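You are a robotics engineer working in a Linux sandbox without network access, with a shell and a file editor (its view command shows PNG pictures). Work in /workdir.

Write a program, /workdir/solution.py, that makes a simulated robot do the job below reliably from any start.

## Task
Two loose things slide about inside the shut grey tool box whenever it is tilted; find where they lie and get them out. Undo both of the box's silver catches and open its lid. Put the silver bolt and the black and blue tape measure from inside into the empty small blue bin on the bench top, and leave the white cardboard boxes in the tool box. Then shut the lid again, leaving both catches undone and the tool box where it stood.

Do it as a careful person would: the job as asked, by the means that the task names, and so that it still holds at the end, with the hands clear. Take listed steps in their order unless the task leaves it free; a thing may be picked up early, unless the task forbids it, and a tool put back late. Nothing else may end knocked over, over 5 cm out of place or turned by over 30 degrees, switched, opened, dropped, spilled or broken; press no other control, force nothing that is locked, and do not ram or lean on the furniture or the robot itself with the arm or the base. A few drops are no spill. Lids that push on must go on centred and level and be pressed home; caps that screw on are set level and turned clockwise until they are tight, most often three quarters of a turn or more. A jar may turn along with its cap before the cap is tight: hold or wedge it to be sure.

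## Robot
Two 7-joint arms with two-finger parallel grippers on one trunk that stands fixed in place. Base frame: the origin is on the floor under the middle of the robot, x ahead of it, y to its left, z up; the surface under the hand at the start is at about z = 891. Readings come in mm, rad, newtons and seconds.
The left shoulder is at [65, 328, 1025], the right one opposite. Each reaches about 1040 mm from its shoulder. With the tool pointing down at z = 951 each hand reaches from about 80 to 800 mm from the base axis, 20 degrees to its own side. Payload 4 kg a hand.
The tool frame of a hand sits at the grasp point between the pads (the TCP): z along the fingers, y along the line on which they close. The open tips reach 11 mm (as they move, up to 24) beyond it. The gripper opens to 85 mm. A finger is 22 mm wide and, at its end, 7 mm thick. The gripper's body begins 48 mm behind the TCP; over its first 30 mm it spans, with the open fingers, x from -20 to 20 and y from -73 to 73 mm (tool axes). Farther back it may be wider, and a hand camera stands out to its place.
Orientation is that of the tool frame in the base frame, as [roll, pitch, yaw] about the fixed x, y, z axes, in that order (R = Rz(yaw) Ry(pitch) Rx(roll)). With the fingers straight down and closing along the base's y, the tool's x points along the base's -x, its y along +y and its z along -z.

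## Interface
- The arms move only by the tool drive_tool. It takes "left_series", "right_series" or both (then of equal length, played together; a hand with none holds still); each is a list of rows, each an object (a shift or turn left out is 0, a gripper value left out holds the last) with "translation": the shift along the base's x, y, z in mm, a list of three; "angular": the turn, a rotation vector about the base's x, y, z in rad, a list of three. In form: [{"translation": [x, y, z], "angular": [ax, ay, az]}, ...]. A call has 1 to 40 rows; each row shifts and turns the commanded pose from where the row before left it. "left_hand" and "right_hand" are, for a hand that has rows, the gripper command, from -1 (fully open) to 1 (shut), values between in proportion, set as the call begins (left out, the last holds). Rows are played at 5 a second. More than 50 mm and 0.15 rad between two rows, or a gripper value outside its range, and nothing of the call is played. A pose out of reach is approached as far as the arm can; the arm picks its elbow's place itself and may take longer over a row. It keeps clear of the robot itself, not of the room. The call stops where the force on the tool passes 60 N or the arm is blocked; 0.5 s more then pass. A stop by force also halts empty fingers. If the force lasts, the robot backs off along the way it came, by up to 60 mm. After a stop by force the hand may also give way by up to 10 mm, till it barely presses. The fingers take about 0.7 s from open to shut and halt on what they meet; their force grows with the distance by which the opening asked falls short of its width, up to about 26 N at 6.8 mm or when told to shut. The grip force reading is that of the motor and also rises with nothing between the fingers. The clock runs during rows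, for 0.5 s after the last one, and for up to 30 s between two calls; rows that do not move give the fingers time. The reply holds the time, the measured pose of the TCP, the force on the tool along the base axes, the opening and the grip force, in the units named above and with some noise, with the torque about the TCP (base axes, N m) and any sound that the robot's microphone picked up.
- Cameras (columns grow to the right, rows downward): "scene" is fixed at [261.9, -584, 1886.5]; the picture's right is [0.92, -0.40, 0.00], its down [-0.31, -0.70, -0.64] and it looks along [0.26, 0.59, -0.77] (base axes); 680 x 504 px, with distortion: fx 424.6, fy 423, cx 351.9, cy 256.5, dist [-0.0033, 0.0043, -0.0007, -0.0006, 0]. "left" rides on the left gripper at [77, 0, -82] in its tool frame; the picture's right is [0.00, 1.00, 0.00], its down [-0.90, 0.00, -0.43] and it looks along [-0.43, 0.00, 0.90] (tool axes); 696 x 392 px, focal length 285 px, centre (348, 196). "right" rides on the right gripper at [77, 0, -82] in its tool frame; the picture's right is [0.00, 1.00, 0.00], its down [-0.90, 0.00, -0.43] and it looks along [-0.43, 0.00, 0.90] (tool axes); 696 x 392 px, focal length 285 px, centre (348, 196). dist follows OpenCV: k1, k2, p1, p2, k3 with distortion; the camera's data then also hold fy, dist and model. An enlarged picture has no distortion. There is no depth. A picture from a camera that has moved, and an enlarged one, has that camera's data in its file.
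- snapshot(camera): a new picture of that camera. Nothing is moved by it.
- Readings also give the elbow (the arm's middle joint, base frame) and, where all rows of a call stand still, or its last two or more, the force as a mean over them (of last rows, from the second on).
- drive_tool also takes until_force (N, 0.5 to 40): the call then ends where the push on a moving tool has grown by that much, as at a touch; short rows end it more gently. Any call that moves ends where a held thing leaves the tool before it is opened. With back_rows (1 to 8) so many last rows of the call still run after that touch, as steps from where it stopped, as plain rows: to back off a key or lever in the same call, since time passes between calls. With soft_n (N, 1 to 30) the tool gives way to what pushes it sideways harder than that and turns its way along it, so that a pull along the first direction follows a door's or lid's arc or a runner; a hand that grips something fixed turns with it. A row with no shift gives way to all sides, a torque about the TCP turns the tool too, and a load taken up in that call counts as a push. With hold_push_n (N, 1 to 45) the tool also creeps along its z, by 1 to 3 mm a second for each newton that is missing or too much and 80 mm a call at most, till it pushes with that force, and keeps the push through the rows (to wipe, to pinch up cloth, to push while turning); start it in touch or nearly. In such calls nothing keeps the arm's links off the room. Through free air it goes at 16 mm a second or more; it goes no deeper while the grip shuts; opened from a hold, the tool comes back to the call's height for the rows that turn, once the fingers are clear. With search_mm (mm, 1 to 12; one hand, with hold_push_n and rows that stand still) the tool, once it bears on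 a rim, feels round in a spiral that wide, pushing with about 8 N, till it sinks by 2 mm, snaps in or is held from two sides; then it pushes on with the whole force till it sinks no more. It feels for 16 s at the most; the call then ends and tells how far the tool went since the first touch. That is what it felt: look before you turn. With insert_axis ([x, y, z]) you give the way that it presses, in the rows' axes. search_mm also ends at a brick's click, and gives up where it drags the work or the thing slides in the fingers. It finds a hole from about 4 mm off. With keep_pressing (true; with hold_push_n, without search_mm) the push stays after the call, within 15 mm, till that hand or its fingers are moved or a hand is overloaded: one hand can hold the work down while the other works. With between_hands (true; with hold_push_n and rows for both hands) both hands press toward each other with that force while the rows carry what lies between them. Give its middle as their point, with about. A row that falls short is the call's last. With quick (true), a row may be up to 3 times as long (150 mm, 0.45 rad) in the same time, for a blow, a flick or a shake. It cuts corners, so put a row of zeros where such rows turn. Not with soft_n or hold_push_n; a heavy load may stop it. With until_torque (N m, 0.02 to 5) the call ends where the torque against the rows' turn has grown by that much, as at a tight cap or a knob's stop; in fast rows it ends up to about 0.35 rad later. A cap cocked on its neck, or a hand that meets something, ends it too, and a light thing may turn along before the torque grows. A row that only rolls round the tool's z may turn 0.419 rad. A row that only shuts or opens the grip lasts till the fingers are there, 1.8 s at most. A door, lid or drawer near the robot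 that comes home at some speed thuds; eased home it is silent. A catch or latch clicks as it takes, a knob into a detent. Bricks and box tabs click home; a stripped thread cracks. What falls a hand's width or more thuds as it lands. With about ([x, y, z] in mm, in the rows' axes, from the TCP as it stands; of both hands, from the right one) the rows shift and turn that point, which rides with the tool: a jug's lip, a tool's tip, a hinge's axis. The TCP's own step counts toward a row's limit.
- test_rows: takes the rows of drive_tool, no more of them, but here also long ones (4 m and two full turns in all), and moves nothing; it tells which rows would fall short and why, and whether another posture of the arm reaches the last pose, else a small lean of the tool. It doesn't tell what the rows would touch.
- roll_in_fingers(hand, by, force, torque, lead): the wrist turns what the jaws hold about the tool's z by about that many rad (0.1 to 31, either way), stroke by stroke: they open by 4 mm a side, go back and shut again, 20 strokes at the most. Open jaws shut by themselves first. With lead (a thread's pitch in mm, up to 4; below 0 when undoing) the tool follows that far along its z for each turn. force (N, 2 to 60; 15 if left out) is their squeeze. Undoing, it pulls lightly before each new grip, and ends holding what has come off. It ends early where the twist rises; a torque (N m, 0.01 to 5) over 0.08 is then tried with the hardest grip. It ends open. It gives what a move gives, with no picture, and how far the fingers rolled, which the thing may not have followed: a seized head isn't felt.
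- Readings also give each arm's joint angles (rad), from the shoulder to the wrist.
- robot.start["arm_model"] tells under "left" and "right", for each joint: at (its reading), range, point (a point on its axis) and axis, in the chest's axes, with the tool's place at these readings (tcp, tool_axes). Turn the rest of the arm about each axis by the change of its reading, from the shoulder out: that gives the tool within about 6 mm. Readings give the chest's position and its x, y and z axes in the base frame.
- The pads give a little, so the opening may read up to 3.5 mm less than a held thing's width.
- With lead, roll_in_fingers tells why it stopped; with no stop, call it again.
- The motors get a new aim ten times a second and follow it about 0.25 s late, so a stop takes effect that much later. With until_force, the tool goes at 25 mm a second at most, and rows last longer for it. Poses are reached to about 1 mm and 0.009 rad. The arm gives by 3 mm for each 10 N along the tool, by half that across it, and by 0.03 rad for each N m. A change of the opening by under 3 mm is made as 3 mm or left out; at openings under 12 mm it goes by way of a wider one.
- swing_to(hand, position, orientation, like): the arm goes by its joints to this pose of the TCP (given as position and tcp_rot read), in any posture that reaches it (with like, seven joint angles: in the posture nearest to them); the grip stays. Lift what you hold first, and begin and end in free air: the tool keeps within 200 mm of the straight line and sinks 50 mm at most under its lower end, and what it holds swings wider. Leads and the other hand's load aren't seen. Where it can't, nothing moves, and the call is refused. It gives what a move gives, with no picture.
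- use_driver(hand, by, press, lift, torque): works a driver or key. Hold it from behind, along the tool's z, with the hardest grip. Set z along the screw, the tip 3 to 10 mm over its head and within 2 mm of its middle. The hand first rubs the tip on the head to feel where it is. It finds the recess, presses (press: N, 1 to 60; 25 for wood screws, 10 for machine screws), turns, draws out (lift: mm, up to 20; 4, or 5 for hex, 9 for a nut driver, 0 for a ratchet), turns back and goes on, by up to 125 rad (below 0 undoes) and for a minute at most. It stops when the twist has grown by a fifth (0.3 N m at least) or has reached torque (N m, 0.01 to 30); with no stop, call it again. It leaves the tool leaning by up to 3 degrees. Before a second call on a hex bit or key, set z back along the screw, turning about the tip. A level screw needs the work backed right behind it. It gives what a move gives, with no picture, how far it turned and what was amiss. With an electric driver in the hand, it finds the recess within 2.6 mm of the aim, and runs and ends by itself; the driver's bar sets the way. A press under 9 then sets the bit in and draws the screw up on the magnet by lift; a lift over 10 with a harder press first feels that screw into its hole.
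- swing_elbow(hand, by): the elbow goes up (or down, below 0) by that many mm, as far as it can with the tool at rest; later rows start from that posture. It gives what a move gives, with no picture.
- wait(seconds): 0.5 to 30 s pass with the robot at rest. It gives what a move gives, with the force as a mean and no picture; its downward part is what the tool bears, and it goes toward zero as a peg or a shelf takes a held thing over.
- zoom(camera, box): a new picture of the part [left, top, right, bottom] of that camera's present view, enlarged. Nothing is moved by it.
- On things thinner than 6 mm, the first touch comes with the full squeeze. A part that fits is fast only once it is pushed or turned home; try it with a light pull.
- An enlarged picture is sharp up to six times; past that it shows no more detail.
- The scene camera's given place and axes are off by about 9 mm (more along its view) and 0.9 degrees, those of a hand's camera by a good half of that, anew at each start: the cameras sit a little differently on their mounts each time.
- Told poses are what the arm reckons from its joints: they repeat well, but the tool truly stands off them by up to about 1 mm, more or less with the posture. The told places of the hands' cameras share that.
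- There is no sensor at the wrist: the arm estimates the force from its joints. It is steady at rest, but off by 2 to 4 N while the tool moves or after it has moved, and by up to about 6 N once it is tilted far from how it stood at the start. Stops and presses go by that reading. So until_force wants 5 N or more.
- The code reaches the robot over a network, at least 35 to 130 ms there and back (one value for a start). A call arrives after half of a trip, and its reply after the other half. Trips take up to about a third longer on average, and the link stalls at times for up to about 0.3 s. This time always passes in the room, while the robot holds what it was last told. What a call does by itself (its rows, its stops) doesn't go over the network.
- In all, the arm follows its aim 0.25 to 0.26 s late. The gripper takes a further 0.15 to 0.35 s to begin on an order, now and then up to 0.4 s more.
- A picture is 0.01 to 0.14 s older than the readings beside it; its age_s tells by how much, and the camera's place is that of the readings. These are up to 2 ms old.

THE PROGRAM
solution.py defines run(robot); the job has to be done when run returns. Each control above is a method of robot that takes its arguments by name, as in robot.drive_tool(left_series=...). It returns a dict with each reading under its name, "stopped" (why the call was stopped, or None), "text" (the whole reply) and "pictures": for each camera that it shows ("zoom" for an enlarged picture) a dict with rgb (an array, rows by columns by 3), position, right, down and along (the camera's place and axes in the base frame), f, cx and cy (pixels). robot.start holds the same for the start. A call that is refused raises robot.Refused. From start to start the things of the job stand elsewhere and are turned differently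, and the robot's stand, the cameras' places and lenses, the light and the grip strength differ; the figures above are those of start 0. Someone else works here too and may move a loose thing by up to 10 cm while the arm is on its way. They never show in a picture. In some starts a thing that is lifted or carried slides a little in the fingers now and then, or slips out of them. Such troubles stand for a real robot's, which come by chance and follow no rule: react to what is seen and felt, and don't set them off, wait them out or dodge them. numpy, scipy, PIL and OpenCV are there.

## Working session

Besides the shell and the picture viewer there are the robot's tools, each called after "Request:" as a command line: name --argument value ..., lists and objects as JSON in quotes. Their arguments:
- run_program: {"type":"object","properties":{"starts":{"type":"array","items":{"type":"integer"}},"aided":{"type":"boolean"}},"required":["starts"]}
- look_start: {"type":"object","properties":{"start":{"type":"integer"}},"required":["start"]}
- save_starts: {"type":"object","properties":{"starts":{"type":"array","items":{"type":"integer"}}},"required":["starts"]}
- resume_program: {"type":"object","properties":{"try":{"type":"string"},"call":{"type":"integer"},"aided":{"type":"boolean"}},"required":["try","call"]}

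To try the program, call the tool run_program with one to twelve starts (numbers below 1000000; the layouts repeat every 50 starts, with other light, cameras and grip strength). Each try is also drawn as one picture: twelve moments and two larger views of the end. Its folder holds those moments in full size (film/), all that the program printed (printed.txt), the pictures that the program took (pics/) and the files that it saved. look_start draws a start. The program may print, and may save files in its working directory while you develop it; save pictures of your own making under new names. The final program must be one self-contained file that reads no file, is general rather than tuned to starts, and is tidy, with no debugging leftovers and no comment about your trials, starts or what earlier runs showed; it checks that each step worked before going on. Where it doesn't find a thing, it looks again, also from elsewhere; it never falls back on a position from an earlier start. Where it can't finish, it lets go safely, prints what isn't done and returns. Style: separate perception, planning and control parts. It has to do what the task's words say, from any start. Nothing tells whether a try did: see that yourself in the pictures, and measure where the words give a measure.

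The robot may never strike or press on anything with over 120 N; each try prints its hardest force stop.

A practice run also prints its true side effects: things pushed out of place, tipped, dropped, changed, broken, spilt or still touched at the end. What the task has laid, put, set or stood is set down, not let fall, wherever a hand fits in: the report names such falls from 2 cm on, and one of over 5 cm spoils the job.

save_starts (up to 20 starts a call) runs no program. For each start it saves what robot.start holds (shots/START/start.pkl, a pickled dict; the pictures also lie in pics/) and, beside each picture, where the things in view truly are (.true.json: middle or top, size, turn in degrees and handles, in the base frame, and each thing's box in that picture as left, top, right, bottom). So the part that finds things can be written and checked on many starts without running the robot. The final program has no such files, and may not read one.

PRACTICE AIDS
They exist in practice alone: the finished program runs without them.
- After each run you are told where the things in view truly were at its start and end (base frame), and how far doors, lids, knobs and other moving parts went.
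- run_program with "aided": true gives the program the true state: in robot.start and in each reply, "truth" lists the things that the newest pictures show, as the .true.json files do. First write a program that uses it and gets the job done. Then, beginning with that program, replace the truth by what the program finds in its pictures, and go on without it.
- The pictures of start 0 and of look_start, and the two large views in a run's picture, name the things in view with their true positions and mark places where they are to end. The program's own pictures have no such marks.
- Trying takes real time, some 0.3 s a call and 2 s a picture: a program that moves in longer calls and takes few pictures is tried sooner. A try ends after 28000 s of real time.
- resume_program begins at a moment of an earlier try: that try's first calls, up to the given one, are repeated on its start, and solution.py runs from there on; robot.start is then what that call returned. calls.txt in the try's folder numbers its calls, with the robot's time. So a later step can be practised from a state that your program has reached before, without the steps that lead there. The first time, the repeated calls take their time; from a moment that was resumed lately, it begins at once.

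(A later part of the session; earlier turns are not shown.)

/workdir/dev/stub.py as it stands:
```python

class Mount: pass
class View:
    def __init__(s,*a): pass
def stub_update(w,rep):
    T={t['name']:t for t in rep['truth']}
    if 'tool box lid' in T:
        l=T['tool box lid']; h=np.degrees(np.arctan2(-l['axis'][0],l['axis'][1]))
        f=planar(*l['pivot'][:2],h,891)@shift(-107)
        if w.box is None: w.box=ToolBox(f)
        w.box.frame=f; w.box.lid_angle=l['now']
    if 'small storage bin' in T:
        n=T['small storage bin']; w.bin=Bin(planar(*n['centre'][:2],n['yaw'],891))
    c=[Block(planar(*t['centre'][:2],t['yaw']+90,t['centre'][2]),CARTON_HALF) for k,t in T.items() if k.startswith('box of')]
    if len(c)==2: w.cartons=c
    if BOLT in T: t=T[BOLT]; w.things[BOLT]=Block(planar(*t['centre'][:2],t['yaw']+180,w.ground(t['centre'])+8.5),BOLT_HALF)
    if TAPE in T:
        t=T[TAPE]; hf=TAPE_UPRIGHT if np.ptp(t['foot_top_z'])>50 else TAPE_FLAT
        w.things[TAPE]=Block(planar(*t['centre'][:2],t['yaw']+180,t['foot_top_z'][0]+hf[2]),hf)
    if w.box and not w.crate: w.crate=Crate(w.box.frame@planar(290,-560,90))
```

```bash
cd /workdir && cat src/b_perception.py
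```

```text
# ======================================================================================
# Perception: cameras and pictures
# ======================================================================================

class Camera:
    """What is particular to a hand's camera: the gains that take out its colour cast, and how
    far it sits off its told place, as a shift and a rotation vector (rad) about the pads."""

    PADS = (0.0, 35.0, 105.0)

    def __init__(self, picture, tool):
        self.tool = inverse(told_pose(picture)) @ tool
        colours = np.float32(picture["rgb"]).reshape(-1, 3) + 1
        tints = colours / colours.mean(axis=1, keepdims=True)
        greys = tints[(np.ptp(tints, axis=1) < 0.35) & (np.abs(colours[:, 1] - 140) < 90)]
        self.gains = 1 / np.median(greys, axis=0) if len(greys) else np.ones(3, np.float32)
        self.error = np.zeros(6)

    def correction(self):
        return about(self.PADS, spin(self.error[3:])) @ shift(*self.error[:3])


class View:
    """A picture with its camera. The hulls (in the tool frame) are what stands in its way."""

    def __init__(self, picture, camera, hulls=()):
        self.rgb = cv2.GaussianBlur(np.float32(picture["rgb"]) * camera.gains, (0, 0), 0.7)
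        self.tones = tone_of(self.rgb)
        self.lens = np.array([[picture["f"], 0, picture["cx"] - 0.5],
                              [0, picture["f"], picture["cy"] - 0.5], [0, 0, 1]])
        self.camera, self.told = camera, told_pose(picture)
        self.tool = self.told @ camera.tool
        self.free = np.pad(np.ones(np.subtract(self.rgb.shape[:2], 6), np.float32), 3)
        self.free = self.free_of(apply(self.tool, hull) for hull in hulls)

    def pose(self):
        return self.told @ self.camera.correction()

    def project(self, points):
        rays = apply(inverse(self.pose()), points) @ self.lens.T
        return np.where(rays[..., 2:] > 5, rays[..., :2] / np.maximum(rays[..., 2:], 5), -9000)

    def free_of(self, hulls):
        """The mask of the free pixels, less those that show one of these convex bodies."""
        mask = self.free.copy()
        for pixels in map(self.project, hulls):
            if pixels.min() > -9000:
                cv2.fillConvexPoly(mask, cv2.convexHull(pixels.astype(np.int32)), 0)
        return mask


def told_pose(picture):
    pose = shift(*picture["position"])
    pose[:3, :3] = np.transpose([picture[axis] for axis in ("right", "down", "along")])
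    return pose


def tone_of(rgb):
    return np.log(rgb / 25 + 1)


def sample(image, pixels):
    """The values of an image at an array of pixels; zero outside of it."""
    values = cv2.remap(image, np.float32(pixels.reshape(len(pixels), -1, 2)), None, cv2.INTER_LINEAR)
    return values.reshape(pixels.shape[:-1] + image.shape[2:])


# ======================================================================================
# Perception: searching level planes for the things
# ======================================================================================

class Plane:
    """A level grid over a rectangle and a border, onto which pictures are laid flat."""

    def __init__(self, frame, depth, width, border, step):
        x, y = np.mgrid[-depth - border:depth + border:step, -width - border:width + border:step]
        self.frame, self.step = frame, step
        self.points = apply(frame, np.dstack([x, y, 0 * x]))
        self.allowed = within(x, y, depth, width)

    def layer(self, views, height, feature, blocks=()):
        """A feature of what lies that high over each cell: its mean in the views that show it."""
        floor = (-np.inf, -np.inf, self.frame[2, 3] + height)
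        hulls = [np.maximum(block.corners(4.0), floor) for block in blocks]
        total = count = 0
        for view in views:
            pixels = view.project(self.points + height * Z)
            free = view.free_of(hull for hull in hulls if np.ptp(hull[:, 2]) > 0)
            seen = cv2.erode(sample(free, pixels), np.ones((5, 5))) > 0.99
            total, count = total + feature(sample(view.rgb, pixels)) * seen, count + seen
        return total / np.maximum(count, 1)

    def search(self, pattern, radius, headings):
        """The pose and the score of the best match. For the coordinates of a window that is
        turned to a heading, the pattern gives pairs of a layer and the weights to lay on it."""
        cells = int(radius / self.step)
        u, v = np.mgrid[-cells:cells + 1, -cells:cells + 1] * self.step
        best, best_score = None, -np.inf
        for heading in headings:
            window = (u + 1j * v) * np.exp(-1j * np.radians(heading))
            scores = sum(cv2.filter2D(np.float32(layer), -1, np.float32(weights),
                                      borderType=cv2.BORDER_CONSTANT)
                         for layer, weights in pattern(window.real, window.imag, heading))
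            _, score, _, (j, i) = cv2.minMaxLoc(np.where(self.allowed, scores, -9))
            if score > best_score:
                x, y, z = self.points[i, j]
                best, best_score = planar(x, y, heading_of(self.frame) + heading, z), score
        return best, best_score


def within(x, y, depth, width):
    return (np.abs(x) <= depth) & (np.abs(y) <= width)


def mean_of(mask):
    return mask / mask.sum()


def ramp(values, low, high):
    return np.clip((values - low) / (high - low), 0, 1)


def blue(rgb):
    return ramp((rgb[..., 2] - rgb[..., 0]) / (rgb[..., 2] + 25), 0.15, 0.3)


def darkness(rgb):
    """How much darker each cell is than those around it."""
    tone = tone_of(rgb.max(axis=2))
    return ramp(cv2.morphologyEx(tone, cv2.MORPH_BLACKHAT, np.ones((17, 17))), 0.15, 0.5)


def fine_detail(rgb):
    """How much lighter or darker than its surroundings each cell is, for narrow things only."""
    tone = np.uint8(np.clip(100 * tone_of(rgb[..., 0]), 0, 255))
    return np.tanh((np.float32(tone) - cv2.medianBlur(tone, 21)) / 20)


def slopes_of(rgb):
    """The slope of each colour's tone, as complex numbers."""
    along_x, along_y = np.gradient(tone_of(rgb), axis=(0, 1))
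    return along_x + 1j * along_y


def lines(rgb):
    """Edges as complex numbers: twice the angle of the normal, and a strength of up to one."""
    squares = slopes_of(rgb) ** 2
    return squares.mean(axis=2) / (np.abs(squares).mean(axis=2) + 0.04 ** 2)


def facing(layer, heading):
    """Of a layer of lines: plus where their normal has that heading, minus where it is across."""
    return (layer * np.exp(-2j * np.radians(heading))).real


def dark_spots(rgb):
    """A layer whose sum over a shape tells how much of its outline is sharp and darker inside."""
    slope = slopes_of(rgb)[..., 1:].mean(axis=2)
    slope *= np.abs(slope) / (np.abs(slope) ** 2 + 0.04 ** 2)
    return np.gradient(slope.real, axis=0) + np.gradient(slope.imag, axis=1)


def rim_weights(x, y, depth, width):
    """Weights for lines that face along x, which give one on the rim of a rectangle."""
    sides = ramp(np.abs(np.abs(x) - depth), 7, 0) * (np.abs(y) < width - 10)
    ends = ramp(np.abs(np.abs(y) - width), 7, 0) * (np.abs(x) < depth - 10)
    return (mean_of(sides) - mean_of(ends)) / 2


def search_box(views, plane, lid_angle=0.0):
    """Where the views look most like the tool box: its outline and, if it is shut, its plain
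    grey top with the black handle. Its front is the side toward the robot."""
    is_shut = lid_angle < ToolBox.AJAR
    edges, blues = (plane.layer(views, ToolBox.TOP if is_shut else ToolBox.RIM, feature)
                    for feature in (lines, blue))
    dark = plane.layer(views, np.mean(ToolBox.HANDLE[2]), darkness)

    def pattern(x, y, heading):
        top = within(x, y, ToolBox.DEPTH - 15, ToolBox.WIDTH - 15) & ~within(x, y, 45, 105)
        return [(facing(edges, heading), rim_weights(x, y, ToolBox.DEPTH, ToolBox.WIDTH)),
                (dark * is_shut, 0.5 * mean_of(within(x, y, 10, 70))),
                (blues + np.abs(edges) * is_shut, -mean_of(top))]

    frame, _ = plane.search(pattern, 240, range(0, 180, 3))
    return ToolBox(frame @ turn(Z, 180 * (frame[:2, 0] @ frame[:2, 3] < 0)), lid_angle)


def search_bin(views, plane, kind):
    """Where the views look most like the open top of a blue bin of that kind."""
    edges, blues = (plane.layer(views, kind.HEIGHT, feature) for feature in (lines, blue))
    borders = plane.layer(views, kind.HEIGHT, lambda rgb: lines(60 * blue(rgb)[..., None]))
    depth, width, lip = kind.DEPTH, kind.WIDTH, kind.LIP

    def pattern(x, y, heading):
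        top = within(x, y, depth, width)
        return [(facing(edges + borders, heading), 0.5 * rim_weights(x, y, depth, width)),
                (facing(edges, heading), 0.5 * rim_weights(x, y, depth - lip, width - lip)),
                (blues, mean_of(top) - 0.5 * mean_of(within(x, y, depth + 30, width + 30) & ~top))]

    return kind(plane.search(pattern, np.hypot(depth, width) + 45, range(-90, 90, 3))[0])


def find_cartons(view, box):
    """The cardboard boxes in the open tool box, by the coloured band along their white tops."""
    depth, width, height = CARTON_HALF
    plane = Plane(box.frame @ shift(z=box.FLOOR + height), box.DEPTH - 25, box.WIDTH - 25, 45, 2.0)
    bands = plane.layer([view], height, lambda rgb: blue(rgb[..., ::-1]))
    light = plane.layer([view], height, lambda rgb: tone_of(rgb[..., 0]))
    light = ramp(light - np.median(light), 0.0, 0.3)
    edges = plane.layer([view], height, lines)

    def pattern(x, y, heading):
        top = within(x, y, depth, width)
        band = top & (x > depth - 19)
        return [(bands, mean_of(band) - mean_of(top & ~band)),
                (light, mean_of(top) - mean_of(within(x, y, depth + 8, width + 8) & ~top)),
                (facing(edges, heading), 0.3 * rim_weights(x, y, depth, width))]

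    cartons = []
    while True:
        pose, score = plane.search(pattern, 80, range(0, 360, 5))
        if score < 0.9:
            return cartons
        cartons.append(Block(pose, CARTON_HALF))
        plane.allowed &= cartons[-1].distance(plane.points) > depth - 8


def tape_hull(half):
    """Points on the hull of the tape measure, a thick disc with rounded edges."""
    angles = np.linspace(0, 2 * np.pi, 20, endpoint=False)
    rings = [np.c_[size * np.cos(angles), np.full(20, side * along), size * np.sin(angles)]
             for size, along in ((1.0, 0.7), (0.8, 1.0)) for side in (-1, 1)]
    return np.concatenate(rings)[:, (0, 1, 2) if half[2] > half[1] else (0, 2, 1)] * half


def find_tape(view, area, blocks):
    """The tape measure, upright or flat, or None. It is dark, has a sharp outline, and is blue
    in parts where the ground is not, or the other way round."""
    plane, level, eye = Plane(*area, 55, 2.0), 30.0, place_of(view.pose())
    ground = plane.layer([view], level, lambda rgb: np.stack([rgb.max(axis=2), blue(rgb)]), blocks)
    seen = ground[0] > 0
    if not seen.any():
        return None
    shade, tint = np.percentile(ground[0][seen], 70), np.median(ground[1][seen])
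    odd = np.abs(ground[1] - tint) * seen
    dark = np.maximum(ramp(ground[0] / shade, 0.9, 0.5) * seen, odd * (1 - tint))
    odd = cv2.dilate(odd, np.ones((7, 7)))
    spots = plane.layer([view], level, dark_spots)

    def pattern(x, _, heading):
        stance = planar(*near[:2], heading_of(plane.frame) + heading, near[2] + half[2])
        rays = apply(stance, tape_hull(half)) - eye
        cast = eye + rays * (near[2] + level - eye[2]) / rays[:, 2:]
        cells = ((cast - near) @ plane.frame[:3, :3])[:, 1::-1] / plane.step + len(x) // 2
        contour = cv2.convexHull(np.int32(np.round(16 * cells)))
        shape = cv2.fillConvexPoly(np.zeros(x.shape, np.float32), contour, 1, shift=4)
        contrast = mean_of(shape) - mean_of(cv2.dilate(shape, np.ones((13, 13))) - shape)
        return [(spots, shape * 16 / cv2.arcLength(contour, True)),
                (dark, 0.7 * contrast), (odd, 0.7 * mean_of(shape))]

    best, best_score = None, 1.2
    for half, headings in ((TAPE_UPRIGHT, range(0, 180, 3)), (TAPE_FLAT, range(0, 180, 45))):
        near = np.r_[eye[:2], plane.frame[2, 3]]
        for stride in (4, 1):
            pose, score = plane.search(pattern, 90, headings[::stride])
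            near = place_of(pose)
        note("tape", round(score, 2), near.round())
        if score > best_score:
            best, best_score = Block(shift(z=half[2]) @ pose, half), score
    return best


def find_bolt(view, area, blocks):
    """The bolt, or None. It is a gleam between darker flanks, which ends both ways."""
    plane, length = Plane(*area, 45, 1.25), BOLT_HALF[0]
    detail = plane.layer([view], 7, fine_detail, blocks)
    marked = plane.layer([view], 7, lambda rgb: ramp(abs(fine_detail(rgb)), 0.15, 0.7) - 0.2, blocks)

    def pattern(x, y, _):
        gleam, body = within(x, y, length - 1, 2.5), within(x, y, length, 6.5)
        beyond = within(x, y, length + 22, 6.5) & ~within(x, y, length + 3, 6.5)
        beside = within(x, y, length, 22) & ~within(x, y, length, 12)
        return [(detail, 0.5 * (mean_of(gleam) - mean_of(body & ~within(x, y, length, 3.5)))),
                (marked, mean_of(body) - 0.7 * mean_of(beyond) - 0.7 * mean_of(beside))]

    pose, score = plane.search(pattern, length + 24, range(0, 180, 3))
    note("bolt", round(score, 2), place_of(pose).round())
    return Block(shift(z=BOLT_HALF[2]) @ pose, BOLT_HALF) if score > 0.76 else None


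def find_thing(view, world, name, area):
    """The loose thing of that name, or None. The area is a frame on the ground and half sizes."""
    return (find_bolt if name == BOLT else find_tape)(view, area, world.obstacles(but=name))


# ======================================================================================
# Perception: laying the edges of a model on those in the pictures
# ======================================================================================

NARROW, WIDE = (6, 3), (16, 8, 4)            # pixels searched beside an edge, round by round


def strokes(a, b, spare=0.0, length=16.0):
    """A straight edge as short strokes (pairs of points), sparing some length at both ends."""
    a, b = np.array([a, b], float)
    a, b = a + spare * unit(b - a), b - spare * unit(b - a)
    points = np.linspace(a, b, int(np.linalg.norm(b - a) / length) + 2)
    return np.stack([points[:-1], points[1:]], axis=1)


def outline(depth, width, z, spare):
    corners = [(s * depth, t * width, z) for s, t in ((-1, -1), (-1, 1), (1, 1), (1, -1), (-1, -1))]
    return np.concatenate([strokes(a, b, spare) for a, b in zip(corners, corners[1:])])


class EdgeMatch:
    """For each stroke of a model, the edge that a view shows within some pixels of it."""

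    def __init__(self, view, edges, reach):
        ends = view.project(edges)
        self.normals = unit((ends[:, 1] - ends[:, 0]) @ [[0, 1], [-1, 0]] + 1e-9)
        across = np.arange(-reach - 2, reach + 2.1, 0.5)
        along = np.linspace(ends[:, 0], ends[:, 1], 9, axis=1)
        pixels = along[:, None] + across[:, None, None] * self.normals[:, None, None]
        profiles = sample(view.tones, pixels).mean(axis=2)
        slopes = np.sqrt(((profiles[:, 4:] - profiles[:, :-4]) ** 2).mean(axis=2))
        before, here, after = slopes[:, :-2], slopes[:, 1:-1], slopes[:, 2:]
        bend = np.minimum(before - 2 * here + after, -1e-9)
        offsets = across[3:-3] + np.clip(0.25 * (before - after) / bend, -0.25, 0.25)
        weights = here ** 2 / (here ** 2 + 0.03 ** 2) * (here >= np.maximum(before, after))
        merit = weights * here ** 0.25 * np.exp(-0.5 * (offsets / reach) ** 2)
        best = np.arange(len(ends)), merit.argmax(axis=1)
        self.seen = sample(view.free, pixels).min(axis=(1, 2)) > 0.99
        self.offsets, self.weights = offsets[best], weights[best] * self.seen
        self.pixels = ends.mean(axis=1) + self.offsets[:, None] * self.normals

    def misfit(self, view, edges):
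        gaps = (view.project(edges).mean(axis=1) - self.pixels) * self.normals
        return gaps.sum(axis=1) * self.weights


def fit_edges(sketch, spread, reaches):
    """The values, each about as near to zero as its spread says, for which the sketched edges
    (pairs of a view and strokes) lie on those in the pictures. The reaches narrow the search."""
    values = np.zeros(len(spread))
    for reach in reaches:
        matches = [EdgeMatch(view, edges, reach) for view, edges in sketch(values)]

        def misfit(trial):
            gaps = np.concatenate([m.misfit(*pair) for m, pair in zip(matches, sketch(trial))])
            return np.r_[gaps / (1 + (6 * gaps / reach) ** 2) ** 0.4, 2 * trial / spread]

        values = optimize.least_squares(misfit, values, x_scale=spread, max_nfev=15).x
    return values


def support(sketched, least):
    """The share of the strokes in sight, of at least so many, that the pictures bear out."""
    matches = [EdgeMatch(view, edges, 3) for view, edges in sketched]
    found = sum(m.weights[np.abs(m.offsets) < 2.5].sum() for m in matches)
    return found / max(least, sum(m.seen.sum() for m in matches))


def calibrate(camera, pictures, gap):
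    """Finds where a camera sits from where its pictures show the pads; tells if that worked."""
    tip = tip_length(gap) + 0.4
    edges = np.concatenate([edge for y in (-gap / 2 - 0.7, gap / 2 + 0.7) for edge in (
        strokes((-11.7, y, tip - 30), (-11.7, y, tip - 6), length=6),
        strokes((-7, y, tip), (7, y, tip), length=4))])
    views = [View(picture, camera) for picture in pictures]

    def sketch(offset):
        camera.error = np.r_[offset, 0, 0, 0]
        return [(view, apply(view.tool, edges)) for view in views]

    offset = fit_edges(sketch, (12, 12, 12), (45, 25, 12, 5))
    return max(support([pair], len(edges)) for pair in sketch(offset)) > 0.7


def edges_of(part, lid_turn=0.0):
    """The straight edges by which the tool box or a bin is told in a picture."""
    if not isinstance(part, ToolBox):
        return apply(part.frame, np.concatenate([
            outline(part.DEPTH - inset, part.WIDTH - inset, part.HEIGHT - 0.7, 1.5 * part.LIP)
            for inset in (0.3, part.LIP)]))
    depth, width, lid_frame = part.DEPTH - 1, part.WIDTH, part.lid_frame(part.lid_angle + lid_turn)
    if part.lid_angle < part.AJAR:
        return apply(lid_frame, outline(depth, width, part.TOP, 4))
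    rim = outline(depth, width - 1, part.RIM, 15)
    lid = [strokes((-depth, y, part.RIM), (-depth, y, part.TOP), 3, 8) for y in (-width, width)]
    if part.lid_angle < 60:
        return apply(lid_frame, np.concatenate(lid + [outline(depth, width, part.TOP, 4)]))
    lid += [rim, strokes((-depth, -width, part.TOP), (-depth, width, part.TOP), 4)]
    return np.concatenate([apply(lid_frame, np.concatenate(lid)), apply(part.frame, rim)])


def fit(part, views, reaches, lid_play=0.01, tuned=None):
    """The tool box or bin, moved till its edges lie on those in the views, and their support.
    The lid may turn by about its play; a camera that is given is corrected along the way."""
    seat = tuned and tuned.error.copy()
    spread = (15, 15, 4, lid_play) + (3 * (1.5,) + 3 * (0.012,) if tuned else ())

    def moved(values):
        return replace(part, frame=part.frame @ planar(*values[:3]))

    def sketch(values):
        if tuned:
            tuned.error = seat + values[4:]
        edges = edges_of(moved(values), values[3])
        return [(view, edges) for view in views]

    best = fit_edges(sketch, spread, reaches)
    fitted = moved(best)
    if isinstance(part, ToolBox):
        fitted.lid_angle = max(0.0, part.lid_angle + best[3])
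    return fitted, support(sketch(best), 15)


def survey_for(kind, views):
    """The tool box or a bin, wherever it is within reach, if the views show it well; or None."""
    plane = Plane(shift(650, 0, BENCH_TOP), 650, 850, 150, 5.0)
    part = search_box(views, plane) if kind is ToolBox else search_bin(views, plane, kind)
    part, _ = fit(part, views, WIDE)
    edges = edges_of(part)
    share = max(support([(view, edges)], len(edges) * (0.3 if kind is Crate else 0.8))
                for view in views)
    note("survey", kind.__name__, round(share, 2), place_of(part.frame).round(), round(heading_of(part.frame)))
    return part if share > 0.55 else None


def track(part, view, lid_play=0.01):
    """The tool box or the small bin as the view shows it, at or near its last place; or None."""
    def guesses():
        yield part, NARROW
        yield part, WIDE
        plane = Plane(part.frame, 160, 160, 250, 5.0)
        is_box = isinstance(part, ToolBox)
        yield search_box([view], plane, part.lid_angle) if is_box else search_bin([view], plane, Bin), WIDE

    best, best_share = None, 0.47
    for guess, reaches in guesses():
        fitted, share = fit(guess, [view], reaches, lid_play)
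        note("track", type(part).__name__, round(share, 2), place_of(fitted.frame)[:2].round(1), round(heading_of(fitted.frame), 1), round(getattr(fitted, "lid_angle", 0), 1))
        if share > best_share + 0.08:
            best, best_share = fitted, share
        if best_share > 0.8:
            break
    return best


def track_lid(box, view):
    """The tool box with its lid at whichever angle the view shows it; or None."""
    def merit(guess):
        match = EdgeMatch(view, edges_of(guess), 6)
        return (match.weights * (1 - np.abs(match.offsets) / 10) - 0.3)[match.seen].sum()

    guesses = [replace(box, lid_angle=angle) for angle in np.arange(0, box.LID_STOP + 2, 0.75)]
    return track(max(guesses, key=merit), view, lid_play=3.0)


def catch_angle(box, side, view):
    """How far the view shows a catch to stand out from the box; zero if it does not."""
    (face, _), (left, right), (_, end) = box.CATCH_PLATE
    edges = np.concatenate([strokes((face, left, end), (face, right, end), 2, 4)] +
                           [strokes((face, y, end - 25), (face, y, end), 1, 6) for y in (left, right)])
    angles = np.arange(24, 82, 2)
    shares = [support([(view, apply(box.catch_frame(side, angle), edges))], len(edges))
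              for angle in angles]
    note("catch", np.round(shares, 1))
    return angles[shares >= np.maximum(0.6, max(shares) - 0.2)].max(initial=0)
```

```bash
cd /workdir && cat dev/shim.py dev/lg.sh dev/rec.py dev/pl.py dev/track.py; cat runs/012_start3/printed.txt runs/012_start20/printed.txt
```

```text
# ---------------- development shim: logs calls and keeps pictures ----------------
import pickle as _pk, sys as _sys, time as _time
_LOG = [None]
def note(*a):
    if _LOG[0] is None: _LOG[0] = open('log.txt', 'w')
    print(*a, file=_LOG[0], flush=True)
class _Spy:
    def __init__(s, r):
        s.r = r; s.start = r.start; s.Refused = r.Refused; s.last = dict(r.start); s.n = 0; s.rec = []
        s.rec.append(('start', {}, r.start, ''))
    def __getattr__(s, name):
        def call(**k):
            f = _sys._getframe(1); st = []
            while f and f.f_code.co_name != 'run':
                if not f.f_code.co_name.startswith(('_', '<')): st.append(f.f_code.co_name)
                f = f.f_back
            where = '/'.join(st[::-1]); s.n += 1
            try: rep = getattr(s.r, name)(**k)
            except s.r.Refused as e:
                note(s.n, where, name, 'REFUSED', e); raise
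            s.last.update({a: b for a, b in rep.items() if a not in ('pictures', 'truth')})
            h = k.get('hand') or ('left' if 'left_series' in k else 'right' if 'right_series' in k else None)
            if name in ('snapshot', 'zoom'):
                s.rec.append((name, k, {**s.last, **rep, 'n': s.n}, where))
                note(s.n, where, k, [(t['name'][:9], t['centre'], t.get('yaw'), t.get('tilt')) for t in rep.get('truth', []) if t['name'] in ('bolt', 'tape measure', 'small storage bin')] or '')
            elif name == 'test_rows':
                if 'every row' not in rep['text']: note(s.n, where, rep['text'][:250])
            elif h:
                extra = [l for l in rep['text'].split('\n') if not l.startswith(('left_', 'right_', 'chest', 'clock')) and 'joints allow' not in l]
                note(s.n, where, h[0], 't', rep['clock'], rep[h + '_position'], 'F', rep[h + '_ft_force'], 'gap', rep[h + '_finger_gap'], rep[h + '_finger_force'], 'q', [round(q, 1) for q in rep[h + '_joint angles']], extra or '')
            return rep
        return call
_run = run
def run(robot):
    spy = _Spy(robot)
    try: _run(spy)
    finally: _pk.dump(spy.rec, open('rec.pkl', 'wb'))
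#!/bin/bash
# lg.sh run from to
awk -v a=$2 -v b=$3 '$1+0>=a && $1+0<=b' $1/log.txt | grep -v "settle" | sed "s/\([0-9]\)\.[0-9]\([],]\)/\1\2/g; s/ q \[[^]]*\]//; s/{'camera': //; s/; the commanded pose.*//; s/[']//g" | cut -c1-${4:-200}
import pickle,sys,numpy as np,cv2
def recs(run): return pickle.load(open(run+'/rec.pkl','rb'))
def sheet(ims,nc,out='m.png',scale=1):
    h=max(i.shape[0] for i in ims); w=max(i.shape[1] for i in ims)
    S=np.zeros((h*((len(ims)+nc-1)//nc),w*nc,3),np.uint8)
    for k,i in enumerate(ims):
        if i.ndim==2: i=np.dstack([i]*3)
        S[h*(k//nc):h*(k//nc)+i.shape[0],w*(k%nc):w*(k%nc)+i.shape[1]]=i
    if scale!=1: S=cv2.resize(S,None,fx=scale,fy=scale,interpolation=cv2.INTER_AREA)
    cv2.imwrite(out,S[:,:,::-1])
def label(im,t):
    im=np.ascontiguousarray(im).copy(); cv2.putText(im,str(t),(3,16),0,.6,(255,0,0),2); return im
if __name__=='__main__':
    ns=list(map(int,sys.argv[4:])); ims=[]
    for name,k,r,where in recs(sys.argv[1])[1:]:
        if (not ns and k['camera']!='scene') or r['n'] in ns: ims.append(label(list(r['pictures'].values())[0]['rgb'],f"{r['n']} {where}"))
    sheet(ims,int(sys.argv[2]),scale=float(sys.argv[3]))
import sys,pickle,glob,time; sys.path.insert(0,'dev')
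from rec import *
import os
for f in ['a_geometry']+[os.path.basename(x)[:-3] for x in sorted(glob.glob('src/b*.py'))]+['c_planning']: exec(compile(open(f'src/{f}.py').read(),f'src/{f}.py','exec'))
_s=open('dev/stub.py').read(); exec(_s[_s.index('def stub_update'):])
np.set_printoptions(precision=2,suppress=True,linewidth=200)
def toolpose(r,h):
    p=shift(*r[h+'_position']); p[:3,:3]=Rotation.from_euler('xyz',r[h+'_tcp_rot']).as_matrix(); return p
note=lambda *a:None
def views_of(run):
    import copy
    R=recs(run); st=R[0][2]; cams={}; out=[]; w=World()
    for c in('left','right'):
        cams[c]=Camera(st['pictures'][c]); rs=[st]+[r for n,k,r,_ in R[1:] if k['camera']==c][:1]
        if not calibrate(cams[c],[(r['pictures'][c],toolpose(r,c),r[c+'_finger_gap']) for r in rs]): print('cal?',run,c)
    for name,k,r,where in R:
        if 'truth' in r: stub_update(w,r)
        if name=='start' or k['camera']=='scene': continue
        c=k['camera']; s=hand_spheres(r[c+'_finger_gap'])
        v=View(r['pictures'][c],cams[c],(apply(toolpose(r,c),s[0]),s[1])); v.n=r['n']; v.cam=c; v.where=where; v.w=copy.deepcopy(w); v.r=r; out.append(v)
    return out,cams
def draw(v,edges,im=None,col=(255,0,0),k=1):
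    im=cv2.resize(v.rgb,None,fx=k,fy=k).clip(0,255).astype(np.uint8) if im is None else im
    for a,b in (v.project(edges)+.5)*k-.5: cv2.line(im,tuple((a*16).astype(int)),tuple(((a+b)*8).astype(int)),col,1,cv2.LINE_AA,4)
    return im
def err(a,b):
    d=inverse(b)@a; return np.array([d[0,3],d[1,3],(heading_of(d)+90)%180-90])
RUNS=sorted(glob.glob('runs/011*'))+['runs/010_start0','runs/010_start20']
import sys,pickle,numpy as np
for run in sys.argv[1:]:
    print('==',run); last={}
    for name,k,r,where in pickle.load(open(run+'/rec.pkl','rb')):
        for t in r.get('truth',[]):
            n=t['name']
            if n in('bolt','tape measure','small storage bin') or n.startswith('box of'):
                c=np.array(t['centre'])
                if n not in last or np.abs(last[n]-c).max()>4:
                    if not n.startswith('box of') or n in last: print('  ',r.get('n'),n[:5],c.round().astype(int).tolist(),round(t.get('yaw',0)),end=';')
                    last[n]=c
    print()
Stopped: it did not take effect. Not done: put the bolt into the bin; put the tape measure into the bin; shut the lid; see that the left catch is still undone; see that the right catch is still undone.
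While trying to undo the left catch: the fingers shut to 31 mm instead of 36.
While trying to undo the right catch: the fingers shut to 32 mm instead of 36.
While trying to undo the right catch: the fingers shut to 32 mm instead of 36.
While trying to undo the right catch: the fingers shut to 32 mm instead of 36.
While trying to undo the right catch: the fingers shut to 32 mm instead of 36.
Stopped: the fingers shut to 32 mm instead of 36. Not done: undo the right catch; open the lid; put the bolt into the bin; put the tape measure into the bin; shut the lid; see that the left catch is still undone; see that the right catch is still undone.
```

```bash
cd /workdir && cut -c1-220 runs/012_start20/log.txt | head -90
```

```text
1 carry_out/survey/picture {'camera': 'left'} [('small sto', [789.0, -242.0, 966.0], -128.0, 0)]
2 carry_out/survey/picture {'camera': 'right'} [('small sto', [789.0, -242.0, 966.0], -128.0, 0)]
3 carry_out/survey/follow l t 2.8 [373.4, 335.3, 1275.7] F [0.3, -1.2, 0.4] gap 85.1 0.1 q [-2.5, -0.1, -2.2, 1.0, -0.1, 2.1, -2.9] ['left hand out of reach, approached as far as the arm can: row 6 (row 6: joint 6 at its
4 carry_out/survey/follow r t 5.0 [373.3, -335.3, 1276.5] F [1.1, -1.0, 0.9] gap 85.1 0.0 q [1.0, 0.1, 1.3, 1.1, -0.1, 2.1, -2.9] ['right hand out of reach, approached as far as the arm can: row 6 (row 6: joint 6 at its 
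5 carry_out/survey/swing l t 14.2 [439.5, 329.6, 1464.3] F [-0.9, -3.8, 0.0] gap 85.1 0.0 q [-0.0, -0.1, -0.0, 0.8, -0.0, 1.7, 0.0] 
6 carry_out/survey/picture {'camera': 'left'} [('small sto', [789.0, -242.0, 966.0], -128.0, 0)]
7 carry_out/survey/swing r t 23.6 [440.8, -330.0, 1464.1] F [0.4, 0.1, 1.2] gap 85.1 0.2 q [0.0, -0.1, 0.0, 0.8, 0.0, 1.7, -0.0] 
8 carry_out/survey/picture {'camera': 'right'} [('small sto', [789.0, -242.0, 966.0], -128.0, 0)]
survey ToolBox 0.88 [638. 210. 891.] 45
survey Bin 0.97 [ 791. -248.  891.] 52
survey Crate 0.39 [788. -94. 891.] -45
9 carry_out/survey/swing l t 30.4 [351.1, 574.8, 1465.0] F [0.4, -1.6, 0.8] gap 85.1 0.0 q [-0.6, -0.1, 0.1, 0.8, 0.0, 1.7, -0.0] 
10 carry_out/survey/picture {'camera': 'left'} [('small sto', [789.0, -242.0, 966.0], -128.0, 0)]
11 carry_out/survey/swing r t 33.1 [351.2, -85.6, 1464.7] F [1.2, -1.2, 0.5] gap 85.1 0.0 q [0.6, -0.1, -0.0, 0.8, -0.0, 1.7, 0.0] 
12 carry_out/survey/picture {'camera': 'right'} [('small sto', [789.0, -242.0, 966.0], -128.0, 0)]
survey ToolBox 0.88 [638. 210. 891.] 45
survey Bin 0.99 [ 795. -243.  891.] 53
survey Crate 0.4 [806. -43. 891.] 13
13 carry_out/survey/swing r t 41.5 [388.9, -520.2, 1465.1] F [0.7, 2.1, 2.5] gap 85.1 0.0 q [-0.5, -0.1, 0.1, 0.8, 0.0, 1.7, -0.0] 
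14 carry_out/survey/picture {'camera': 'right'} [('small sto', [789.0, -242.0, 966.0], -128.0, 0)]
15 carry_out/survey/swing l t 45.4 [389.1, 140.0, 1464.3] F [-0.7, -1.7, 1.1] gap 85.1 0.0 q [0.5, -0.1, -0.0, 0.8, -0.0, 1.7, 0.0] 
16 carry_out/survey/picture {'camera': 'left'} [('small sto', [789.0, -242.0, 966.0], -128.0, 0)]
survey ToolBox 0.91 [637. 210. 891.] 45
survey Bin 0.98 [ 792. -245.  891.] 53
survey Crate 0.45 [837. -85. 891.] 13
18 carry_out/survey/inspect_box/look_at/activate/travel/follow r t 54.2 [203.9, -637.9, 1344.9] F [0.5, 1.2, 1.6] gap 85.1 0.0 q [-0.7, -0.3, 0.2, 1.3, 0.2, 1.5, -0.1] 
20 carry_out/survey/inspect_box/look_at/travel/follow l t 58.3 [477.4, 49.8, 1192.4] F [-0.7, -0.5, 1.5] gap 85.1 0.0 q [0.8, 0.5, -0.3, 1.0, 0.8, 1.8, -1.7] 
21 carry_out/survey/inspect_box/look_at/look/picture {'camera': 'left'} [('small sto', [789.0, -242.0, 966.0], -128.0, 0)]
track ToolBox 0.97 [638.3 211.8] 45.0 0.3
22 carry_out/is_undone/inspect_box/look_at/look/picture {'camera': 'left'} [('small sto', [789.0, -242.0, 966.0], -128.0, 0)]
track ToolBox 0.97 [636.6 213.2] 45.1 0.2
catch [0.4 0.6 0.6 0.6 0.4 0.6 0.5 0.4 0.3 0.3 0.3 0.3 0.3 0.3 0.2 0.3 0.4 0.4
 0.5 0.4 0.3 0.3 0.3 0.3 0.3 0.3 0.3 0.3 0.3]
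23 carry_out/undo_catch/swing_part/set_gap l t 60.5 [477.4, 49.9, 1192.8] F [-0.7, -0.5, 1.5] gap 58.2 0.0 q [0.8, 0.5, -0.3, 1.0, 0.8, 1.8, -1.7] 
25 carry_out/undo_catch/swing_part/travel/follow l t 63.1 [436.5, 169.0, 1072.8] F [-0.3, -0.6, 1.6] gap 58.2 0.0 q [0.5, 0.2, -0.3, 1.7, 0.5, 1.3, -1.7] 
26 carry_out/undo_catch/swing_part/look/picture {'camera': 'left'} [('small sto', [789.0, -242.0, 966.0], -128.0, 0)]
track ToolBox 0.96 [637.1 213.1] 45.1 0.2
27 carry_out/undo_catch/swing_part/follow l t 66.1 [451.9, 183.7, 1032.6] F [-0.5, -2.3, 1.3] gap 58.2 0.1 q [0.5, 0.2, -0.3, 1.7, 0.6, 1.2, -1.7] 
28 carry_out/undo_catch/swing_part/set_gap l t 67.3 [451.8, 183.6, 1032.6] F [-0.4, -2.3, 1.3] gap 31.4 0.1 q [0.5, 0.2, -0.3, 1.7, 0.6, 1.2, -1.7] 
29 carry_out/undo_catch/swing_part/set_gap l t 68.7 [451.8, 183.6, 1032.6] F [-0.4, -2.2, 1.3] gap 58.2 0.2 q [0.5, 0.2, -0.3, 1.7, 0.6, 1.2, -1.7] 
30 carry_out/undo_catch/swing_part/follow l t 69.9 [437.3, 168.8, 1073.2] F [-0.6, -1.3, 1.5] gap 58.2 0.0 q [0.5, 0.2, -0.3, 1.7, 0.5, 1.3, -1.7] 
32 carry_out/is_undone/inspect_box/look_at/travel/follow l t 72.4 [477.1, 53.5, 1193.1] F [0.8, -0.4, 0.5] gap 58.2 0.1 q [0.8, 0.5, -0.3, 1.0, 0.8, 1.8, -1.7] 
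33 carry_out/is_undone/inspect_box/look_at/look/picture {'camera': 'left'} [('small sto', [789.0, -242.0, 966.0], -128.0, 0)]
track ToolBox 0.97 [636.6 212.9] 45.2 0.2
catch [0.4 0.6 0.6 0.6 0.4 0.5 0.4 0.4 0.2 0.3 0.3 0.3 0.3 0.3 0.4 0.4 0.4 0.4
 0.4 0.4 0.2 0.2 0.2 0.2 0.1 0.1 0.2 0.2 0.2]
34 carry_out/undo_catch/swing_part/set_gap l t 73.3 [477.0, 53.6, 1193.2] F [0.8, -0.4, 0.6] gap 58.2 0.0 q [0.8, 0.5, -0.3, 1.0, 0.8, 1.8, -1.7] 
36 carry_out/undo_catch/swing_part/travel/follow l t 75.8 [453.4, 186.1, 1086.9] F [1.2, -1.1, 0.2] gap 58.2 0.1 q [0.4, 0.2, -0.3, 1.6, 0.5, 1.3, -1.6] 
37 carry_out/undo_catch/swing_part/look/picture {'camera': 'left'} [('small sto', [789.0, -242.0, 966.0], -128.0, 0)]
track ToolBox 0.97 [637.  213.1] 45.4 0.2
38 carry_out/undo_catch/swing_part/follow l t 78.8 [466.5, 198.8, 1045.3] F [-0.2, 0.7, 0.9] gap 58.2 0.0 q [0.4, 0.2, -0.3, 1.7, 0.5, 1.2, -1.6] 
39 carry_out/undo_catch/swing_part/set_gap l t 80.8 [466.7, 198.4, 1045.5] F [0.4, 0.6, 1.2] gap 35.8 14.5 q [0.4, 0.2, -0.3, 1.7, 0.5, 1.2, -1.6] 
40 carry_out/undo_catch/swing_part/follow l t 84.8 [441.4, 173.0, 997.0] F [0.5, 1.6, 4.4] gap 35.8 14.9 q [0.6, 0.3, -0.3, 1.8, 0.7, 1.1, -1.9] 
41 carry_out/undo_catch/swing_part/set_gap l t 86.0 [441.1, 172.5, 995.8] F [0.4, 0.8, 0.8] gap 57.9 0.1 q [0.6, 0.3, -0.3, 1.8, 0.7, 1.1, -2.0] 
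42 carry_out/undo_catch/swing_part/follow l t 87.2 [424.9, 156.6, 1034.8] F [0.2, -0.8, 0.8] gap 57.6 0.2 q [0.6, 0.2, -0.3, 1.8, 0.6, 1.3, -1.9] 
44 carry_out/is_undone/inspect_box/look_at/travel/follow l t 89.9 [477.4, 53.6, 1193.2] F [0.7, -1.8, -0.4] gap 57.6 0.1 q [0.8, 0.5, -0.3, 1.0, 0.8, 1.8, -1.7] 
45 carry_out/is_undone/inspect_box/look_at/look/picture {'camera': 'left'} [('small sto', [789.0, -242.0, 966.0], -128.0, 0)]
track ToolBox 0.97 [636.4 213.3] 45.1 0.1
catch [0.5 0.4 0.5 0.6 0.5 0.5 0.6 0.6 0.6 0.6 0.6 0.6 0.3 0.4 0.5 0.6 0.4 0.5
 0.8 0.9 0.8 0.8 0.9 1.  1.  1.  1.  1.  1. ]
46 carry_out/is_undone/inspect_box/look_at/look/picture {'camera': 'left'} [('small sto', [789.0, -242.0, 966.0], -128.0, 0)]
track ToolBox 0.97 [636.4 213.2] 45.1 0.1
catch [0.7 0.7 0.6 0.1 0.5 0.5 0.5 0.2 0.2 0.2 0.2 0.2 0.2 0.1 0.3 0.3 0.3 0.3
 0.3 0.3 0.1 0.1 0.1 0.1 0.1 0.1 0.1 0.1 0.1]
47 carry_out/undo_catch/swing_part/set_gap l t 91.0 [477.5, 53.7, 1193.2] F [0.7, -1.8, -0.4] gap 57.6 0.0 q [0.8, 0.5, -0.3, 1.0, 0.8, 1.8, -1.7] 
49 carry_out/undo_catch/swing_part/travel/follow l t 93.5 [593.1, 15.6, 1074.2] F [-1.9, -2.4, 1.9] gap 57.6 0.1 q [0.6, 0.8, -0.3, 0.8, 0.7, 1.7, -1.6] 
50 carry_out/undo_catch/swing_part/look/picture {'camera': 'left'} [('small sto', [789.0, -242.0, 966.0], -128.0, 0)]
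track ToolBox 0.97 [636.9 212.9] 45.1 0.1
51 carry_out/undo_catch/swing_part/follow l t 96.5 [607.8, 30.0, 1033.9] F [0.6, 0.0, 1.1] gap 57.6 0.0 q [0.6, 0.8, -0.3, 0.9, 0.7, 1.5, -1.6] 
52 carry_out/undo_catch/swing_part/set_gap l t 97.7 [607.7, 29.9, 1034.0] F [0.5, 0.0, 1.1] gap 31.7 0.1 q [0.6, 0.8, -0.3, 0.9, 0.7, 1.5, -1.6] 
53 carry_out/undo_catch/swing_part/set_gap l t 99.3 [607.8, 29.9, 1034.0] F [0.5, 0.0, 1.1] gap 57.6 0.1 q [0.6, 0.8, -0.3, 0.9, 0.7, 1.5, -1.6] 
54 carry_out/undo_catch/swing_part/follow l t 100.5 [593.7, 15.7, 1074.2] F [-1.5, 0.7, 1.5] gap 57.6 0.1 q [0.7, 0.8, -0.3, 0.8, 0.7, 1.7, -1.6] 
56 carry_out/is_undone/inspect_box/look_at/travel/follow l t 103.0 [477.0, 54.1, 1193.8] F [0.2, -0.8, 2.6] gap 57.6 0.1 q [0.8, 0.5, -0.3, 1.0, 0.8, 1.8, -1.7] 
57 carry_out/is_undone/inspect_box/look_at/look/picture {'camera': 'left'} [('small sto', [789.0, -242.0, 966.0], -128.0, 0)]
track ToolBox 0.96 [636.6 213.3] 45.2 0.3
catch [0.5 0.6 0.6 0.5 0.5 0.4 0.4 0.3 0.2 0.3 0.2 0.2 0.2 0.3 0.3 0.3 0.3 0.3
 0.3 0.2 0.2 0.1 0.2 0.1 0.1 0.2 0.1 0.1 0.1]
58 carry_out/undo_catch/swing_part/set_gap l t 104.0 [477.2, 54.0, 1193.6] F [0.2, -0.8, 2.7] gap 57.6 0.1 q [0.8, 0.5, -0.3, 1.0, 0.8, 1.8, -1.7] 
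60 carry_out/undo_catch/swing_part/travel/follow l t 106.5 [595.0, 17.6, 1075.4] F [-1.2, -0.8, 0.0] gap 57.6 0.1 q [0.6, 0.8, -0.3, 0.8, 0.7, 1.7, -1.6] 
61 carry_out/undo_catch/swing_part/look/picture {'camera': 'left'} [('small sto', [789.0, -242.0, 966.0], -128.0, 0)]
track ToolBox 0.97 [636.1 213.1] 45.2 0.3
62 carry_out/undo_catch/swing_part/follow l t 109.4 [608.6, 31.6, 1034.7] F [0.4, -1.6, 1.8] gap 57.6 0.0 q [0.6, 0.8, -0.3, 0.9, 0.7, 1.6, -1.6] 
63 carry_out/undo_catch/swing_part/set_gap l t 110.8 [608.6, 31.5, 1034.8] F [0.4, -1.6, 1.8] gap 31.7 0.1 q [0.6, 0.8, -0.3, 0.9, 0.7, 1.6, -1.6] 
64 carry_out/undo_catch/swing_part/set_gap l t 112.0 [608.6, 31.5, 1034.8] F [0.4, -1.6, 1.8] gap 57.6 0.0 q [0.6, 0.8, -0.3, 0.9, 0.7, 1.6, -1.6] 
65 carry_out/undo_catch/swing_part/follow l t 113.2 [594.9, 16.9, 1075.6] F [1.4, -0.5, 0.5] gap 57.6 0.1 q [0.6, 0.8, -0.3, 0.8, 0.7, 1.7, -1.6] 
67 carry_out/is_undone/inspect_box/look_at/travel/follow l t 115.7 [476.7, 54.1, 1193.7] F [0.3, -2.7, 1.3] gap 57.6 0.0 q [0.8, 0.5, -0.3, 1.0, 0.8, 1.8, -1.7] 
68 carry_out/is_undone/inspect_box/look_at/look/picture {'camera': 'left'} [('small sto', [789.0, -242.0, 966.0], -128.0, 0)]
track ToolBox 0.97 [636.4 212.9] 45.1 0.2
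catch [0.7 0.6 0.6 0.3 0.5 0.5 0.5 0.3 0.2 0.2 0.2 0.2 0.2 0.1 0.3 0.3 0.3 0.3
 0.3 0.3 0.2 0.1 0.1 0.1 0.1 0.2 0.1 0.1 0.1]
```

```bash
cd /workdir && cat dev/stub.py; ls runs/012_start20 runs/012_start20/pics | head -60
```

```text
class Mount: pass
class View:
    def __init__(s,*a): pass
def stub_update(w,rep):
    T={t['name']:t for t in rep['truth']}
    if 'tool box lid' in T:
        l=T['tool box lid']; h=np.degrees(np.arctan2(-l['axis'][0],l['axis'][1]))
        f=planar(*l['pivot'][:2],h,891)@shift(-107)
        if w.box is None: w.box=ToolBox(f)
        w.box.frame=f; w.box.lid_angle=l['now']
    if 'small storage bin' in T:
        n=T['small storage bin']; w.bin=Bin(planar(*n['centre'][:2],n['yaw'],891))
    c=[Block(planar(*t['centre'][:2],t['yaw']+90,t['centre'][2]),CARTON_HALF) for k,t in T.items() if k.startswith('box of')]
    if len(c)==2: w.cartons=c
    if BOLT in T: t=T[BOLT]; w.things[BOLT]=Block(planar(*t['centre'][:2],t['yaw']+180,w.ground(t['centre'])+8.5),BOLT_HALF)
    if TAPE in T:
        t=T[TAPE]; hf=TAPE_UPRIGHT if np.ptp(t['foot_top_z'])>50 else TAPE_FLAT
        w.things[TAPE]=Block(planar(*t['centre'][:2],t['yaw']+180,t['foot_top_z'][0]+hf[2]),hf)
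    if w.box and not w.crate: w.crate=Crate(w.box.frame@planar(290,-560,90))
runs/012_start20:
calls.txt
film
film.png
log.txt
pics
printed.txt
rec.pkl
solution.py

runs/012_start20/pics:
000_left.json
000_left.png
000_right.json
000_right.png
000_scene.json
000_scene.png
001_left.json
001_left.png
002_right.json
002_right.png
008_left.json
008_left.png
011_right.json
011_right.png
014_left.json
014_left.png
016_right.json
016_right.png
019_right.json
019_right.png
021_left.json
021_left.png
028_left.json
028_left.png
029_left.json
029_left.png
033_left.json
033_left.png
042_left.json
042_left.png
046_left.json
046_left.png
057_left.json
057_left.png
058_left.json
058_left.png
062_left.json
062_left.png
071_left.json
071_left.png
075_left.json
075_left.png
084_left.json
084_left.png
088_left.json
088_left.png
096_left.json
096_left.png
101_left.json
```

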